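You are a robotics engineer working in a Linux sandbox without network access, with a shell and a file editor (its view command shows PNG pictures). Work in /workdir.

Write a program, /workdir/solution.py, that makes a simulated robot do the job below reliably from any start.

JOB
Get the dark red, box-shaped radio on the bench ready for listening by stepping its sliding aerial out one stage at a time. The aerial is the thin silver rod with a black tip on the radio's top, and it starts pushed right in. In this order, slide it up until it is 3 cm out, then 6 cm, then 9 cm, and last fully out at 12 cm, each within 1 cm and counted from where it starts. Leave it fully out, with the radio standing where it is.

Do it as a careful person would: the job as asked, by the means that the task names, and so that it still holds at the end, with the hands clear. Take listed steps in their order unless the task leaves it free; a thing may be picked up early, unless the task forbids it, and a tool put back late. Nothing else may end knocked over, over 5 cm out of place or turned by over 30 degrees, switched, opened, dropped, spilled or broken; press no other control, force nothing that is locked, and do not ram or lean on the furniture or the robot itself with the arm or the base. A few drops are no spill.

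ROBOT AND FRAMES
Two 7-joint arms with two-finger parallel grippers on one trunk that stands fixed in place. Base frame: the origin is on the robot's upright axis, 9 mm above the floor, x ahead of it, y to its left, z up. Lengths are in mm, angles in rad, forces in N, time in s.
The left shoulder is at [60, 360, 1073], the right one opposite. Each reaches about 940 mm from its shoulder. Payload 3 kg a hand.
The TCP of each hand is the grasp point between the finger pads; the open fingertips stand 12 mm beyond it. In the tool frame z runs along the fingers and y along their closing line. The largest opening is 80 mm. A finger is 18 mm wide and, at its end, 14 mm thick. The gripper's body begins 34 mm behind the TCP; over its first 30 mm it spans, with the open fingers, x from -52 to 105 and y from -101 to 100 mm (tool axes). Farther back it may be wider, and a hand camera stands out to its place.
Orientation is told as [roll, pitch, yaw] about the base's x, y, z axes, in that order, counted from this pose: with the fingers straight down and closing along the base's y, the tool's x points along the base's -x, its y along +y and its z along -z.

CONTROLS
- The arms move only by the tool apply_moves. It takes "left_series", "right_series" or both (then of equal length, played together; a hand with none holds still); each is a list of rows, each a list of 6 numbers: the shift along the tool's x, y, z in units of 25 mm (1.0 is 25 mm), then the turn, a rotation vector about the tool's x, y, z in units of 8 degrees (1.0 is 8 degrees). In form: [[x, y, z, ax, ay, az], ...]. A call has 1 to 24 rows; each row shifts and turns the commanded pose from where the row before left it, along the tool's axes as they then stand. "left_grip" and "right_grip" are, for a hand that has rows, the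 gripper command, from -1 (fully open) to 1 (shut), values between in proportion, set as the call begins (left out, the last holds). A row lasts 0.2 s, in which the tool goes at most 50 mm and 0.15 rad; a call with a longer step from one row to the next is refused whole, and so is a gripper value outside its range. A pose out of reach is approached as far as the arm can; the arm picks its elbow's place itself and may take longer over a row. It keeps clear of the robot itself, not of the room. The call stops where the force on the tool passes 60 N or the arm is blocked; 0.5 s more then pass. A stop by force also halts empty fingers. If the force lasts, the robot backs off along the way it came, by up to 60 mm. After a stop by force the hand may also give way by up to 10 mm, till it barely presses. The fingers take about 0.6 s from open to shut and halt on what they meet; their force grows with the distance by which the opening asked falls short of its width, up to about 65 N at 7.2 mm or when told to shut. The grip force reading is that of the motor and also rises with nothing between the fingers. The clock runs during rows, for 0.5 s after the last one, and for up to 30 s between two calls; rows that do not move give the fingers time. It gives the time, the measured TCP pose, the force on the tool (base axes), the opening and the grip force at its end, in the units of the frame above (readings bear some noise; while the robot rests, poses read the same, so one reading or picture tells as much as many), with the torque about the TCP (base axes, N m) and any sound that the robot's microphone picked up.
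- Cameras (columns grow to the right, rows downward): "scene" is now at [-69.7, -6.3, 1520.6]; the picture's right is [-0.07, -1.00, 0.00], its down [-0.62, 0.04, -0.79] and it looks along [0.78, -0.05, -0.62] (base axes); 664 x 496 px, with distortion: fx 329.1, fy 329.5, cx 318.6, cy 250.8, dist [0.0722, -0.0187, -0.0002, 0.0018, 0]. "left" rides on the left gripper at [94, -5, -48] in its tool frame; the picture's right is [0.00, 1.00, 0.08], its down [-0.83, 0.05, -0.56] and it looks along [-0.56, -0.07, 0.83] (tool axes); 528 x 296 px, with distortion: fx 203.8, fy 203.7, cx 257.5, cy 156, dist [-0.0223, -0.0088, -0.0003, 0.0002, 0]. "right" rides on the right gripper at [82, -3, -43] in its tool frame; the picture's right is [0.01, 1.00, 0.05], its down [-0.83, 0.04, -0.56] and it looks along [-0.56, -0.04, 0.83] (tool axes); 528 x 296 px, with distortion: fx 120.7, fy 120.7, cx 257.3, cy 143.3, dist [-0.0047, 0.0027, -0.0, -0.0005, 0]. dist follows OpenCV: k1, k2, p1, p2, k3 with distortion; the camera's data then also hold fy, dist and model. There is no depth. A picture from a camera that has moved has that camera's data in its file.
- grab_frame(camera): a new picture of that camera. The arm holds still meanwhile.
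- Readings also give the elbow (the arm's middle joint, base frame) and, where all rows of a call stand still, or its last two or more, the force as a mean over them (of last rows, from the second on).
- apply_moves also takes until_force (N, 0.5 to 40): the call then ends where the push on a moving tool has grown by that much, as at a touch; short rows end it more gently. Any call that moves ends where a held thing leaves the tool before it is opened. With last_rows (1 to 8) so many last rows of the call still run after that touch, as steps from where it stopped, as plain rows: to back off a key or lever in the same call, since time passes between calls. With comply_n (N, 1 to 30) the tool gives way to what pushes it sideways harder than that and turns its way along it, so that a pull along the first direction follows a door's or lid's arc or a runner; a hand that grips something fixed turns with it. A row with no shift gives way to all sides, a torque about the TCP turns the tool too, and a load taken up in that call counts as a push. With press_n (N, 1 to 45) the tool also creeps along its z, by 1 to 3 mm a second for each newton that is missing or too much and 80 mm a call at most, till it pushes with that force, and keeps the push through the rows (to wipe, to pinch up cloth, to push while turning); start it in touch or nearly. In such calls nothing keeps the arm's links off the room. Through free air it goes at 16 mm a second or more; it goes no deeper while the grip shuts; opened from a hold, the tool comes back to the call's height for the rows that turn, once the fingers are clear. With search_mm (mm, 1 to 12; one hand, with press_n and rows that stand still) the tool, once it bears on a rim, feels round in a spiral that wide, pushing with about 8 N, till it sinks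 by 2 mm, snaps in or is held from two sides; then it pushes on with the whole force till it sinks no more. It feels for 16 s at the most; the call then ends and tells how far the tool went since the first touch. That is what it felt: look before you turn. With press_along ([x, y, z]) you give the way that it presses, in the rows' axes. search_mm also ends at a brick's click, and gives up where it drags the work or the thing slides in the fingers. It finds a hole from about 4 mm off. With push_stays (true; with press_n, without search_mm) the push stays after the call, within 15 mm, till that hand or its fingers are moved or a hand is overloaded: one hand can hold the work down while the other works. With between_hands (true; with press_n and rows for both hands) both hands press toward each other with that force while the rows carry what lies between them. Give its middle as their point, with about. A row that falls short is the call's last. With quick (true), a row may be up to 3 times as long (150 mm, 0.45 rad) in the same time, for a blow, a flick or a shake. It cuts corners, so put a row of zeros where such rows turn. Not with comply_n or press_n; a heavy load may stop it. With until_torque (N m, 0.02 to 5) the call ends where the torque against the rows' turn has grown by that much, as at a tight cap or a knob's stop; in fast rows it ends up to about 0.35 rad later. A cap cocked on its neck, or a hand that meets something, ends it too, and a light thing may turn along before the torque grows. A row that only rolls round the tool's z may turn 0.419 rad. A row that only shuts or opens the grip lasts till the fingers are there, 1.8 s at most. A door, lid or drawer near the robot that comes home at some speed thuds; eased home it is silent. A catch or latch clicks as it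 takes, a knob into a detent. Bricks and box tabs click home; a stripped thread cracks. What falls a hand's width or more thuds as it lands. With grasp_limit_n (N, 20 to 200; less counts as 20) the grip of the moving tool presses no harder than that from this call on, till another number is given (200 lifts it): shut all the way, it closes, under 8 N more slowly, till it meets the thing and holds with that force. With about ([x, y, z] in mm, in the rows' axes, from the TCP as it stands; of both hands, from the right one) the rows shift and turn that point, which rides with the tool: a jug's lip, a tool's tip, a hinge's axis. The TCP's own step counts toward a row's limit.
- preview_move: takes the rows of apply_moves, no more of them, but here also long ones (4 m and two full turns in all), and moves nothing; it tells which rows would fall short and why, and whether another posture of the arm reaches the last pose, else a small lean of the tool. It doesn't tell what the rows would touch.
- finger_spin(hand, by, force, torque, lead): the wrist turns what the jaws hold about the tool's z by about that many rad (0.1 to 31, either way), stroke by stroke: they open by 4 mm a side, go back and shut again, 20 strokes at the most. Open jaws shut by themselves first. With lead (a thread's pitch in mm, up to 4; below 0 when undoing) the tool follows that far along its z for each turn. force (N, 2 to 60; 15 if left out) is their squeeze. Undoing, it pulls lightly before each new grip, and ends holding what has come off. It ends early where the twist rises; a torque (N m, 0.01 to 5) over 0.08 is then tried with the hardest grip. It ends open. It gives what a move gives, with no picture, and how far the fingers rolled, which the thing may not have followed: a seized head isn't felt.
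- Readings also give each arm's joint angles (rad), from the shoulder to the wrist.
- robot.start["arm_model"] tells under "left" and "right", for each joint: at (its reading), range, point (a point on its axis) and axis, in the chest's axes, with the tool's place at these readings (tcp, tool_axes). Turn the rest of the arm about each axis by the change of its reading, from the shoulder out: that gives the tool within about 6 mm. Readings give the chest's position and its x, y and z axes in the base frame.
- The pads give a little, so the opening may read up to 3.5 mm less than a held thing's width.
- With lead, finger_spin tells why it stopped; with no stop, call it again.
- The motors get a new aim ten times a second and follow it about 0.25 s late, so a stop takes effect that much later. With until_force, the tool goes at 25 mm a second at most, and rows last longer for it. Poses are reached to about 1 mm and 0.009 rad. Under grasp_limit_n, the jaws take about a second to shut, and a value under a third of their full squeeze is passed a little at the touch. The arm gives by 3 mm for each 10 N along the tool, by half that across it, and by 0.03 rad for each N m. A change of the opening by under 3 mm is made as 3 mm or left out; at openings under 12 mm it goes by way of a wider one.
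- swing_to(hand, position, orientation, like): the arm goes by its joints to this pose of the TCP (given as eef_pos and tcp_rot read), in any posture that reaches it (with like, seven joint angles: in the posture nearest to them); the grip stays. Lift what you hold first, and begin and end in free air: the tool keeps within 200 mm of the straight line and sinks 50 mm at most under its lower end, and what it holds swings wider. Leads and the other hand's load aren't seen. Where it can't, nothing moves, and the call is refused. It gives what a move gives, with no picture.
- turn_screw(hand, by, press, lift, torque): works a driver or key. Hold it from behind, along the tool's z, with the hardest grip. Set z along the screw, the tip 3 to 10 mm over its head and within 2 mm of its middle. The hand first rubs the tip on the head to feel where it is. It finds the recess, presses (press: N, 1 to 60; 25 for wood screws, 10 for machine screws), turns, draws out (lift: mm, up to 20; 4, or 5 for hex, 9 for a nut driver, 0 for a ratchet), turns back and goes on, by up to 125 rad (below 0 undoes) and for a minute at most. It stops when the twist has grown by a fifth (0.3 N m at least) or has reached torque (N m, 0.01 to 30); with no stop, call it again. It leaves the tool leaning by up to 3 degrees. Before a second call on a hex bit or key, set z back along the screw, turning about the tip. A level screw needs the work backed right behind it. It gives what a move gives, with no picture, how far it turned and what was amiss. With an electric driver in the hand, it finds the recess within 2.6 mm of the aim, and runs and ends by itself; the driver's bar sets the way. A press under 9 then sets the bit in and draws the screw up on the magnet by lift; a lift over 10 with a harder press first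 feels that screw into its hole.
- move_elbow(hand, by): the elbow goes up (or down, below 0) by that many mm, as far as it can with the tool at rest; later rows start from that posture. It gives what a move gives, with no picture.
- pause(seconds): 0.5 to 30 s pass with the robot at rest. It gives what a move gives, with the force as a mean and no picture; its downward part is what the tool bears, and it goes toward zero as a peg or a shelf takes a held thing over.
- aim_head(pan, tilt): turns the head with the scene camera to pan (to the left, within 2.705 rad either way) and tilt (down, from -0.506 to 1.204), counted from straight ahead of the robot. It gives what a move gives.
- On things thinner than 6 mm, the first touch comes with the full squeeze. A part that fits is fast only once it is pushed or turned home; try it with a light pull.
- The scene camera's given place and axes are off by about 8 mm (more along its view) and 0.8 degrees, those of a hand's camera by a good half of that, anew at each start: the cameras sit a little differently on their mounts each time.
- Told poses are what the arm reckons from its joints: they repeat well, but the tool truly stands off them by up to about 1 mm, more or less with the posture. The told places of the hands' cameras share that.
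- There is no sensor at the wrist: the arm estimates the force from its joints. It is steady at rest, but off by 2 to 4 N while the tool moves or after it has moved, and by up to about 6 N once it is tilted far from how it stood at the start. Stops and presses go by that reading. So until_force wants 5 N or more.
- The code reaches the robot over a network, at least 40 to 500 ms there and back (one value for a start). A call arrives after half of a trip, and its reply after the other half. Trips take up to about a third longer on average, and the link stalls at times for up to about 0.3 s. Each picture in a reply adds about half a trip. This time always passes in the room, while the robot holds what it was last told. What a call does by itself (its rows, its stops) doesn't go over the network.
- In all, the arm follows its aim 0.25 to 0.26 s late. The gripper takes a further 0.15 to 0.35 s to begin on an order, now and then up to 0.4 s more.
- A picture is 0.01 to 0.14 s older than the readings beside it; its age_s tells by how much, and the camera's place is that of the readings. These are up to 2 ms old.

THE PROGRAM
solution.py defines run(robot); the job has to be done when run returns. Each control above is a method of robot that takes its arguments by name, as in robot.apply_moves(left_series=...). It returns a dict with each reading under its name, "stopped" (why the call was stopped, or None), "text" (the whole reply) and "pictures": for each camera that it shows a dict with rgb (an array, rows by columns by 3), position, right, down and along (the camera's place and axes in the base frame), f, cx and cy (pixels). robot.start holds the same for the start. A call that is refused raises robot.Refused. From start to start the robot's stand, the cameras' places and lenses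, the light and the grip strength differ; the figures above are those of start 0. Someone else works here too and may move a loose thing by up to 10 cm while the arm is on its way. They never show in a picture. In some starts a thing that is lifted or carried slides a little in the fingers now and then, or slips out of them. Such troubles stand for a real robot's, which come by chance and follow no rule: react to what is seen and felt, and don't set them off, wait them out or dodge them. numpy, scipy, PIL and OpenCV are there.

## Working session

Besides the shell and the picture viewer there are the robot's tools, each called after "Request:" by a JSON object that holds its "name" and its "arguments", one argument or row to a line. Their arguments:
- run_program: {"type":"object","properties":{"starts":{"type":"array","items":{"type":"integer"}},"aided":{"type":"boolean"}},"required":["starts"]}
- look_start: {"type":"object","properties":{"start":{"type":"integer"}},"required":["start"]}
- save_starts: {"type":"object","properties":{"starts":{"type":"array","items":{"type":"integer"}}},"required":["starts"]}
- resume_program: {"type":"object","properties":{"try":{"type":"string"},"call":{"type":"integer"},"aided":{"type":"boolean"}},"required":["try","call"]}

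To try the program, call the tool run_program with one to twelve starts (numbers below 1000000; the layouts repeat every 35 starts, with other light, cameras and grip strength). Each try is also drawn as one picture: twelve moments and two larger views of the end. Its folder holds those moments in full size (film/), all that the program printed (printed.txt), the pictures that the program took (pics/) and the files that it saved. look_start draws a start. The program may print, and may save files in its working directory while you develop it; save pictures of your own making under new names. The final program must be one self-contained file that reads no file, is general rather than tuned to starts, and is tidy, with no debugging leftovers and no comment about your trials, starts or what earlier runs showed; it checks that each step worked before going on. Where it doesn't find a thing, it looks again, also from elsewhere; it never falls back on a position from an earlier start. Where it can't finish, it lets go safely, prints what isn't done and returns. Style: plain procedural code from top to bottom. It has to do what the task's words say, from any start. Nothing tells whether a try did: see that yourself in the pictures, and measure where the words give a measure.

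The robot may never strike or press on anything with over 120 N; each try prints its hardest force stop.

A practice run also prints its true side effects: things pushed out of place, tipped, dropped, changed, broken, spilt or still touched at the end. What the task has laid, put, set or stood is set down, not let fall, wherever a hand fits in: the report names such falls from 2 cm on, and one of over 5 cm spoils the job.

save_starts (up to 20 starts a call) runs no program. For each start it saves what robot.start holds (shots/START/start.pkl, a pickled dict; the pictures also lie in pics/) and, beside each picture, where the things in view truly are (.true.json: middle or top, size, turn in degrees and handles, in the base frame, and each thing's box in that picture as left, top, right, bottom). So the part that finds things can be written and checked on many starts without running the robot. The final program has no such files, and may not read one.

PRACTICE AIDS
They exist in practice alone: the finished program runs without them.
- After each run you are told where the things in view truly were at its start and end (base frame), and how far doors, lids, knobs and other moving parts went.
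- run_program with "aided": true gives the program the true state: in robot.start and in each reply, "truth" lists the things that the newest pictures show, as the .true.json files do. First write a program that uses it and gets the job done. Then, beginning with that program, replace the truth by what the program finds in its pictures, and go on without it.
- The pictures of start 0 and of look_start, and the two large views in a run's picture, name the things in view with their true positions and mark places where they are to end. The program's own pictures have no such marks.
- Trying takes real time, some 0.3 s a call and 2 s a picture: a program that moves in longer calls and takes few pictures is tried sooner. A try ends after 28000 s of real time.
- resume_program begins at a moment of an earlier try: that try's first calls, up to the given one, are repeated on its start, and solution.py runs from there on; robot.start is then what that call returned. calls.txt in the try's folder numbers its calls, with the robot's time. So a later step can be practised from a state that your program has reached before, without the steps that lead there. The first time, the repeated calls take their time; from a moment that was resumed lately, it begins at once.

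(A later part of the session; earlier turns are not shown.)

Request:
{"name": "run_program", "arguments": {
  "starts": [1024,1025,1026,1027,1028,1029,1030,1031,1032,1033,1034,777777]
}}

```text
start 1024: the program ran to its end; ended at 213 s after 119 calls; force stops 0; side effects: none; picture: runs/014_start1024/film.png
truly, at the start (base frame, mm): radio aerial middle [717.0, 40.0, 1110.0], slid to -0.0 (shut 0.0, open 128.0)
truly, at the end (base frame, mm): radio aerial middle [714.0, 40.0, 1238.0], slid to 127.9 (shut 0.0, open 128.0); radio plug middle [615.0, 128.0, 1030.0], turned 92.0 degrees; arbor press lever middle [906.0, 390.0, 1340.0], turned to -0.0 degrees (shut 0.0, open 100.0); radio middle [755.0, -60.0, 1026.0], turned 92.0 degrees
truly, parts that move: radio aerial slides from 0 (shut) to 128 (open) mm: -0 at the start, -0 to 127.9 on the way, 127.9 at the end; arbor press lever turns from 0 (shut) to 100 (open) degrees: -0 at the start, -0 to -0 on the way, -0 at the end; arbor press ram slides from 0 (shut) to 64 (open) mm: 0 at the start, 0 to 0 on the way, 0 at the end; radio tuning knob turns from 0 (shut) to 270 (open) degrees: 0 at the start, 0 to 0 on the way, 0 at the end; radio volume knob turns from 0 (shut) to 180 (open) degrees: 0 at the start, 0 to 0 on the way, 0 at the end
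The aerial stands 29.1 mm out.
The aerial stands 60.6 mm out.
The aerial stands 88.5 mm out.
The aerial stands 128.6 mm out, at its end stop.

start 1025: the program ran to its end; ended at 171 s after 101 calls; force stops 0; side effects: none; picture: runs/014_start1025/film.png
truly, at the start (base frame, mm): radio aerial middle [737.0, -16.0, 992.0], slid to -0.0 (shut 0.0, open 115.0)
truly, at the end (base frame, mm): radio aerial middle [735.0, -16.0, 1107.0], slid to 115.2 (shut 0.0, open 115.0); radio plug middle [642.0, 59.0, 920.0], turned 94.0 degrees; arbor press lever middle [892.0, 307.0, 1199.0], turned to -0.0 degrees (shut 0.0, open 100.0); arbor press ram middle [928.0, 254.0, 1060.0], slid to 0.0 (shut 0.0, open 58.0); radio middle [777.0, -104.0, 916.0], turned 95.0 degrees; radio cord middle [672.0, 11.0, 851.0]
truly, parts that move: radio aerial slides from 0 (shut) to 115 (open) mm: -0 at the start, -0 to 115.2 on the way, 115.2 at the end; arbor press lever turns from 0 (shut) to 100 (open) degrees: -0 at the start, -0 to -0 on the way, -0 at the end; arbor press ram slides from 0 (shut) to 58 (open) mm: 0 at the start, 0 to 0 on the way, 0 at the end; radio tuning knob turns from 0 (shut) to 270 (open) degrees: 0 at the start, 0 to 0 on the way, 0 at the end; radio volume knob turns from 0 (shut) to 180 (open) degrees: 0 at the start, 0 to 0 on the way, 0 at the end
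The aerial stands 29.9 mm out.
The aerial stands 60.3 mm out.
The aerial stands 91.6 mm out.
The aerial stands 116.3 mm out, at its end stop.

start 1026: the program ran to its end; ended at 141 s after 93 calls; force stops 0; side effects: none; picture: runs/014_start1026/film.png
truly, at the start (base frame, mm): radio aerial middle [777.0, -70.0, 987.0], slid to -0.0 (shut 0.0, open 113.0)
truly, at the end (base frame, mm): radio aerial middle [775.0, -70.0, 1100.0], slid to 113.0 (shut 0.0, open 113.0); radio plug middle [692.0, 12.0, 916.0], turned 88.0 degrees; arbor press lever middle [963.0, 228.0, 1190.0], turned to -0.0 degrees (shut 0.0, open 100.0); radio middle [806.0, -161.0, 913.0], turned 89.0 degrees; radio cord middle [717.0, -37.0, 849.0]; arbor press ram middle [992.0, 173.0, 1054.0], slid to 0.0 (shut 0.0, open 57.0)
truly, parts that move: radio aerial slides from 0 (shut) to 113 (open) mm: -0 at the start, -0 to 113 on the way, 113 at the end; arbor press lever turns from 0 (shut) to 100 (open) degrees: -0 at the start, -0 to -0 on the way, -0 at the end; arbor press ram slides from 0 (shut) to 57 (open) mm: 0 at the start, 0 to 0 on the way, 0 at the end
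The aerial stands 29.2 mm out.
The aerial stands 59.3 mm out.
The aerial stands 88.9 mm out.
The aerial stands 113.7 mm out, at its end stop.

start 1027: the program ran to its end; ended at 141 s after 103 calls; force stops 0; side effects: none; picture: runs/014_start1027/film.png
truly, at the start (base frame, mm): radio aerial middle [743.0, 39.0, 1012.0], slid to -0.0 (shut 0.0, open 117.0); arbor press lever middle [913.0, 361.0, 1223.0], turned to -0.0 degrees (shut 0.0, open 100.0)
truly, at the end (base frame, mm): radio aerial middle [741.0, 39.0, 1129.0], slid to 117.2 (shut 0.0, open 117.0); radio plug middle [649.0, 119.0, 939.0], turned 92.0 degrees; arbor press lever middle [913.0, 361.0, 1223.0], turned to -0.0 degrees (shut 0.0, open 100.0); radio middle [780.0, -52.0, 935.0], turned 92.0 degrees; radio cord middle [678.0, 69.0, 870.0]; arbor press ram middle [948.0, 306.0, 1082.0], slid to 0.0 (shut 0.0, open 59.0)
truly, parts that move: radio aerial slides from 0 (shut) to 117 (open) mm: -0 at the start, -0 to 117.2 on the way, 117.2 at the end; arbor press lever turns from 0 (shut) to 100 (open) degrees: -0 at the start, -0 to -0 on the way, -0 at the end; arbor press ram slides from 0 (shut) to 59 (open) mm: 0 at the start, 0 to 0 on the way, 0 at the end; radio tuning knob turns from 0 (shut) to 270 (open) degrees: 0 at the start, 0 to 0 on the way, 0 at the end; radio volume knob turns from 0 (shut) to 180 (open) degrees: 0 at the start, 0 to 0 on the way, 0 at the end
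The aerial stands 30.1 mm out.
The aerial stands 58.2 mm out.
The aerial stands 90.3 mm out.
The aerial stands 117.7 mm out, at its end stop.

start 1028: the program ran to its end; ended at 137 s after 97 calls; force stops 0; side effects: none; picture: runs/014_start1028/film.png
truly, at the start (base frame, mm): radio aerial middle [709.0, -61.0, 1001.0], slid to -0.0 (shut 0.0, open 116.0)
truly, at the end (base frame, mm): radio aerial middle [708.0, -61.0, 1117.0], slid to 116.3 (shut 0.0, open 116.0); radio plug middle [629.0, 31.0, 928.0], turned 83.0 degrees; arbor press lever middle [925.0, 229.0, 1210.0], turned to -0.0 degrees (shut 0.0, open 100.0); radio middle [731.0, -156.0, 924.0], turned 83.0 degrees; arbor press ram middle [951.0, 169.0, 1070.0], slid to 0.0 (shut 0.0, open 58.0); radio cord middle [650.0, -22.0, 859.0]
truly, parts that move: radio aerial slides from 0 (shut) to 116 (open) mm: -0 at the start, -0 to 116.3 on the way, 116.3 at the end; arbor press lever turns from 0 (shut) to 100 (open) degrees: -0 at the start, -0 to -0 on the way, -0 at the end; arbor press ram slides from 0 (shut) to 58 (open) mm: 0 at the start, 0 to 0 on the way, 0 at the end; radio tuning knob turns from 0 (shut) to 270 (open) degrees: 0 at the start, 0 to 0 on the way, 0 at the end; radio volume knob turns from 0 (shut) to 180 (open) degrees: 0 at the start, 0 to 0 on the way, 0 at the end
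The aerial stands 28.1 mm out.
The aerial stands 60.1 mm out.
The aerial stands 89.7 mm out.
The aerial stands 115.9 mm out, at its end stop.

start 1029: the program ran to its end; ended at 141 s after 113 calls; force stops 0; side effects: none; picture: runs/014_start1029/film.png
truly, at the start (base frame, mm): radio aerial middle [715.0, -49.0, 1099.0], slid to -0.0 (shut 0.0, open 126.0)
truly, at the end (base frame, mm): radio aerial middle [714.0, -49.0, 1225.0], slid to 126.1 (shut 0.0, open 126.0); radio plug middle [615.0, 37.0, 1020.0], turned 92.0 degrees; arbor press lever middle [901.0, 296.0, 1326.0], turned to -0.0 degrees (shut 0.0, open 100.0); radio middle [753.0, -147.0, 1016.0], turned 91.0 degrees; arbor press ram middle [938.0, 236.0, 1174.0], slid to 0.0 (shut 0.0, open 63.0)
truly, parts that move: radio aerial slides from 0 (shut) to 126 (open) mm: -0 at the start, -0 to 126.1 on the way, 126.1 at the end; arbor press lever turns from 0 (shut) to 100 (open) degrees: -0 at the start, -0 to -0 on the way, -0 at the end; arbor press ram slides from 0 (shut) to 63 (open) mm: 0 at the start, 0 to 0 on the way, 0 at the end; radio volume knob turns from 0 (shut) to 180 (open) degrees: 0 at the start, 0 to 0 on the way, 0 at the end
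The aerial stands 30.2 mm out.
The aerial stands 60.1 mm out.
The aerial stands 88.2 mm out.
The aerial stands 125.4 mm out, at its end stop.

start 1030: the program ran to its end; ended at 142 s after 111 calls; force stops 0; side effects: none; picture: runs/014_start1030/film.png
truly, at the start (base frame, mm): radio aerial middle [761.0, -82.0, 1081.0], slid to -0.0 (shut 0.0, open 125.0)
truly, at the end (base frame, mm): radio aerial middle [759.0, -82.0, 1207.0], slid to 125.2 (shut 0.0, open 125.0); radio plug middle [673.0, 15.0, 1004.0], turned 85.0 degrees; arbor press lever middle [986.0, 235.0, 1307.0], turned to -0.0 degrees (shut 0.0, open 100.0); radio middle [787.0, -184.0, 999.0], turned 85.0 degrees; radio cord middle [697.0, -42.0, 930.0]; arbor press ram middle [1015.0, 172.0, 1156.0], slid to 0.0 (shut 0.0, open 63.0)
truly, parts that move: radio aerial slides from 0 (shut) to 125 (open) mm: -0 at the start, -0 to 125.2 on the way, 125.2 at the end; arbor press lever turns from 0 (shut) to 100 (open) degrees: -0 at the start, -0 to -0 on the way, -0 at the end; arbor press ram slides from 0 (shut) to 63 (open) mm: 0 at the start, 0 to 0 on the way, 0 at the end
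The aerial stands 28.0 mm out.
The aerial stands 58.5 mm out.
The aerial stands 90.3 mm out.
The aerial stands 124.5 mm out, at its end stop.

start 1031: the program ran to its end; ended at 145 s after 97 calls; force stops 0; side effects: none; picture: runs/014_start1031/film.png
truly, at the start (base frame, mm): radio aerial middle [792.0, -64.0, 995.0], slid to -0.0 (shut 0.0, open 115.0)
truly, at the end (base frame, mm): radio aerial middle [790.0, -64.0, 1110.0], slid to 114.9 (shut 0.0, open 115.0); radio plug middle [703.0, 18.0, 924.0], turned 89.0 degrees; arbor press lever middle [974.0, 243.0, 1202.0], turned to -0.0 degrees (shut 0.0, open 100.0); radio middle [823.0, -155.0, 920.0], turned 89.0 degrees; radio cord middle [730.0, -32.0, 856.0]; arbor press ram middle [1005.0, 188.0, 1064.0], slid to 0.0 (shut 0.0, open 57.0)
truly, parts that move: radio aerial slides from 0 (shut) to 115 (open) mm: -0 at the start, -0 to 114.9 on the way, 114.9 at the end; arbor press lever turns from 0 (shut) to 100 (open) degrees: -0 at the start, -0 to -0 on the way, -0 at the end; arbor press ram slides from 0 (shut) to 57 (open) mm: 0 at the start, 0 to 0 on the way, 0 at the end; skate wheel bearing slides from 0 (shut) to 7 (open) mm: 0 at the start, 0 to 0 on the way, 0 at the end
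The aerial stands 31.6 mm out.
The aerial stands 57.5 mm out.
The aerial stands 90.1 mm out.
The aerial stands 114.7 mm out, at its end stop.

start 1032: the program ran to its end; ended at 157 s after 115 calls; force stops 0; side effects: none; picture: runs/014_start1032/film.png
truly, at the start (base frame, mm): radio aerial middle [708.0, -107.0, 1081.0], slid to -0.0 (shut 0.0, open 125.0)
truly, at the end (base frame, mm): radio aerial middle [707.0, -106.0, 1206.0], slid to 124.5 (shut 0.0, open 125.0); radio plug middle [618.0, -12.0, 1004.0], turned 86.0 degrees; arbor press lever middle [925.0, 214.0, 1305.0], turned to -0.0 degrees (shut 0.0, open 100.0); radio middle [737.0, -207.0, 1000.0], turned 86.0 degrees; radio cord middle [644.0, -68.0, 930.0]
truly, parts that move: radio aerial slides from 0 (shut) to 125 (open) mm: -0 at the start, -0 to 124.5 on the way, 124.5 at the end; arbor press lever turns from 0 (shut) to 100 (open) degrees: -0 at the start, -0 to -0 on the way, -0 at the end; arbor press ram slides from 0 (shut) to 62 (open) mm: 0 at the start, 0 to 0 on the way, 0 at the end; radio tuning knob turns from 0 (shut) to 270 (open) degrees: 0 at the start, 0 to 0 on the way, 0 at the end; radio volume knob turns from 0 (shut) to 180 (open) degrees: 0 at the start, 0 to 0 on the way, 0 at the end
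The aerial stands 30.0 mm out.
The aerial stands 60.2 mm out.
The aerial stands 90.2 mm out.
The aerial stands 125.5 mm out, at its end stop.

start 1033: the program ran to its end; ended at 164 s after 122 calls; force stops 0; side effects: none; picture: runs/014_start1033/film.png
truly, at the start (base frame, mm): radio aerial middle [718.0, -26.0, 1058.0], slid to -0.0 (shut 0.0, open 123.0)
truly, at the end (base frame, mm): radio aerial middle [714.0, -26.0, 1180.0], slid to 122.9 (shut 0.0, open 123.0); radio plug middle [626.0, 66.0, 981.0], turned 87.0 degrees; arbor press lever middle [924.0, 295.0, 1279.0], turned to -0.0 degrees (shut 0.0, open 100.0); radio middle [747.0, -124.0, 977.0], turned 88.0 degrees
truly, parts that move: radio aerial slides from 0 (shut) to 123 (open) mm: -0 at the start, -0 to 122.9 on the way, 122.9 at the end; arbor press lever turns from 0 (shut) to 100 (open) degrees: -0 at the start, -0 to -0 on the way, -0 at the end; arbor press ram slides from 0 (shut) to 61 (open) mm: 0 at the start, 0 to 0 on the way, 0 at the end; radio tuning knob turns from 0 (shut) to 270 (open) degrees: 0 at the start, 0 to 0 on the way, 0 at the end; radio volume knob turns from 0 (shut) to 180 (open) degrees: 0 at the start, 0 to 0 on the way, 0 at the end
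The aerial stands 27.8 mm out.
The aerial stands 58.7 mm out.
The aerial stands 91.0 mm out.
The aerial stands 122.0 mm out, at its end stop.

start 1034: the program ran to its end; ended at 138 s after 97 calls; force stops 0; side effects: none; picture: runs/014_start1034/film.png
truly, at the start (base frame, mm): radio aerial middle [754.0, -91.0, 996.0], slid to -0.0 (shut 0.0, open 116.0); arbor press lever middle [943.0, 215.0, 1204.0], turned to -0.0 degrees (shut 0.0, open 100.0); radio plug middle [667.0, -7.0, 925.0], turned 88.0 degrees; arbor press ram middle [973.0, 158.0, 1065.0], slid to 0.0 (shut 0.0, open 58.0); measuring jug middle [775.0, 309.0, 909.0], turned 136.0 degrees
truly, at the end (base frame, mm): radio aerial middle [754.0, -90.0, 1112.0], slid to 115.6 (shut 0.0, open 116.0); radio plug middle [667.0, -7.0, 925.0], turned 88.0 degrees; arbor press lever middle [943.0, 215.0, 1204.0], turned to -0.0 degrees (shut 0.0, open 100.0); radio middle [784.0, -183.0, 921.0], turned 88.0 degrees; arbor press ram middle [973.0, 158.0, 1065.0], slid to 0.0 (shut 0.0, open 58.0); radio cord middle [693.0, -57.0, 856.0]
truly, parts that move: radio aerial slides from 0 (shut) to 116 (open) mm: -0 at the start, -0 to 115.6 on the way, 115.6 at the end; arbor press lever turns from 0 (shut) to 100 (open) degrees: -0 at the start, -0 to -0 on the way, -0 at the end; arbor press ram slides from 0 (shut) to 58 (open) mm: 0 at the start, 0 to 0 on the way, 0 at the end; skate wheel bearing slides from 0 (shut) to 7 (open) mm: 0 at the start, 0 to 0 on the way, 0 at the end; radio tuning knob turns from 0 (shut) to 270 (open) degrees: 0 at the start, 0 to 0 on the way, 0 at the end; radio volume knob turns from 0 (shut) to 180 (open) degrees: 0 at the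 start, 0 to 0 on the way, 0 at the end
The aerial stands 29.8 mm out.
The aerial stands 62.6 mm out.
The aerial stands 88.2 mm out.
The aerial stands 114.5 mm out, at its end stop.

start 777777: the program ran to its end; ended at 140 s after 111 calls; force stops 0; side effects: none; picture: runs/014_start777777/film.png
truly, at the start (base frame, mm): radio aerial middle [734.0, -60.0, 1082.0], slid to -0.0 (shut 0.0, open 124.0)
truly, at the end (base frame, mm): radio aerial middle [730.0, -59.0, 1206.0], slid to 124.0 (shut 0.0, open 124.0); radio plug middle [638.0, 28.0, 1005.0], turned 90.0 degrees; arbor press lever middle [928.0, 272.0, 1305.0], turned to -0.0 degrees (shut 0.0, open 100.0); radio middle [767.0, -157.0, 1001.0], turned 91.0 degrees; arbor press ram middle [962.0, 213.0, 1156.0], slid to 0.0 (shut 0.0, open 62.0); radio cord middle [666.0, -26.0, 931.0]
truly, parts that move: radio aerial slides from 0 (shut) to 124 (open) mm: -0 at the start, -0 to 124 on the way, 124 at the end; arbor press lever turns from 0 (shut) to 100 (open) degrees: -0 at the start, -0 to -0 on the way, -0 at the end; arbor press ram slides from 0 (shut) to 62 (open) mm: 0 at the start, 0 to 0 on the way, 0 at the end; radio tuning knob turns from 0 (shut) to 270 (open) degrees: 0 at the start, 0 to 0 on the way, 0 at the end; radio volume knob turns from 0 (shut) to 180 (open) degrees: 0 at the start, 0 to 0 on the way, 0 at the end
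The aerial stands 30.1 mm out.
The aerial stands 60.6 mm out.
The aerial stands 89.9 mm out.
The aerial stands 124.9 mm out, at its end stop.
```

```bash
cd /workdir; cmp solution.py runs/014_start1033/solution.py && echo same; python - <<'EOF'
import glob,re
for d in sorted(glob.glob('runs/01[234]_*')):
    s=''.join('m' if 'apply' in l else 'g' for l in open(d+'/calls.txt') if re.match(r'\d',l))
    n=len(re.findall('gmmmmg',s))
    if n!=3: print(d,'grips for the first three stages:',n)
EOF
grep -n "#" solution.py
```

```text
same
runs/013_start1019 grips for the first three stages: 4
runs/013_start1022 grips for the first three stages: 4
runs/014_start1033 grips for the first three stages: 4
23:TIP_OVER_RADIO = 40.0  # middle of the pushed-in tip over the radio's top
24:RADIO_SIZE = 180.0  # square root of the area of the radio's outline
25:MOUNT_PLAY = np.array([4.0, 4.0, 8.0, 0.007, 0.007, 0.007])  # of the hand camera, mm and rad
29:STOP_RISE_N = 5.0  # growth of the pull that marks the end stop
30:STIR = 1.5  # shift of the radio's top that shows it is being lifted
32:SAG = 7.0  # how much lower than in the hand the tip may stand once it is let go at the stop
33:WRIST_REACH = 680.0  # shoulder to wrist, with the elbow still well bent
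34:WRIST_IN_TOOL = np.array([-88.0, 0.0, -207.0])  # with the camera uppermost
36:# Camera places over the radio: toward the robot, to the left, tilt and roll in degrees.
38:# Camera places from the tip: away from the radio's middle, out over its corner, up, added tilt, roll.
48:# Camera geometry
110:# Seeing the radio and its aerial
277:# Moving
347:# Finding the aerial
439:# Working the aerial
```

View /workdir/runs/014_start1033/film.png

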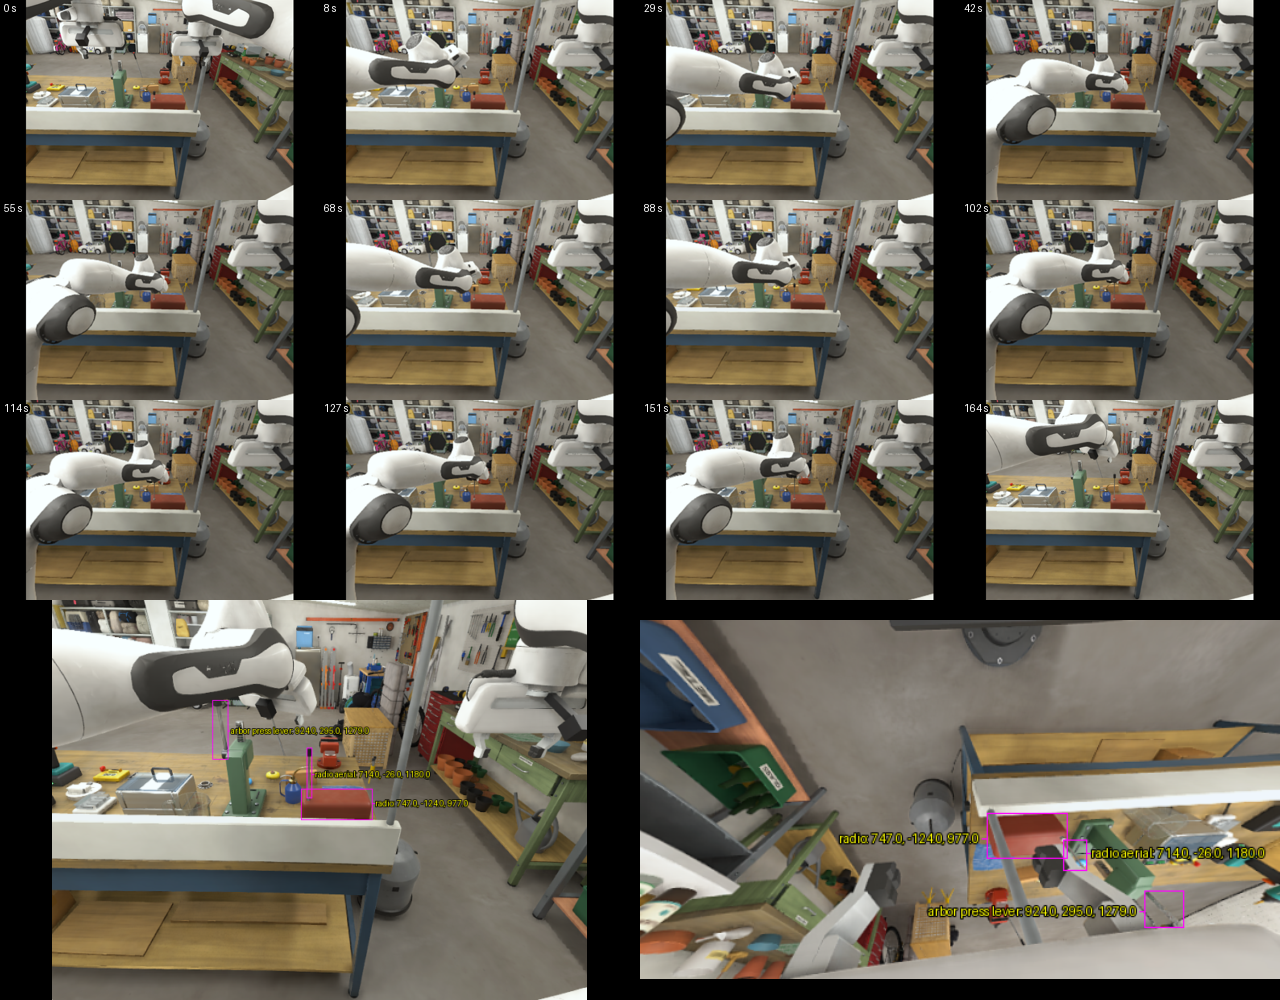

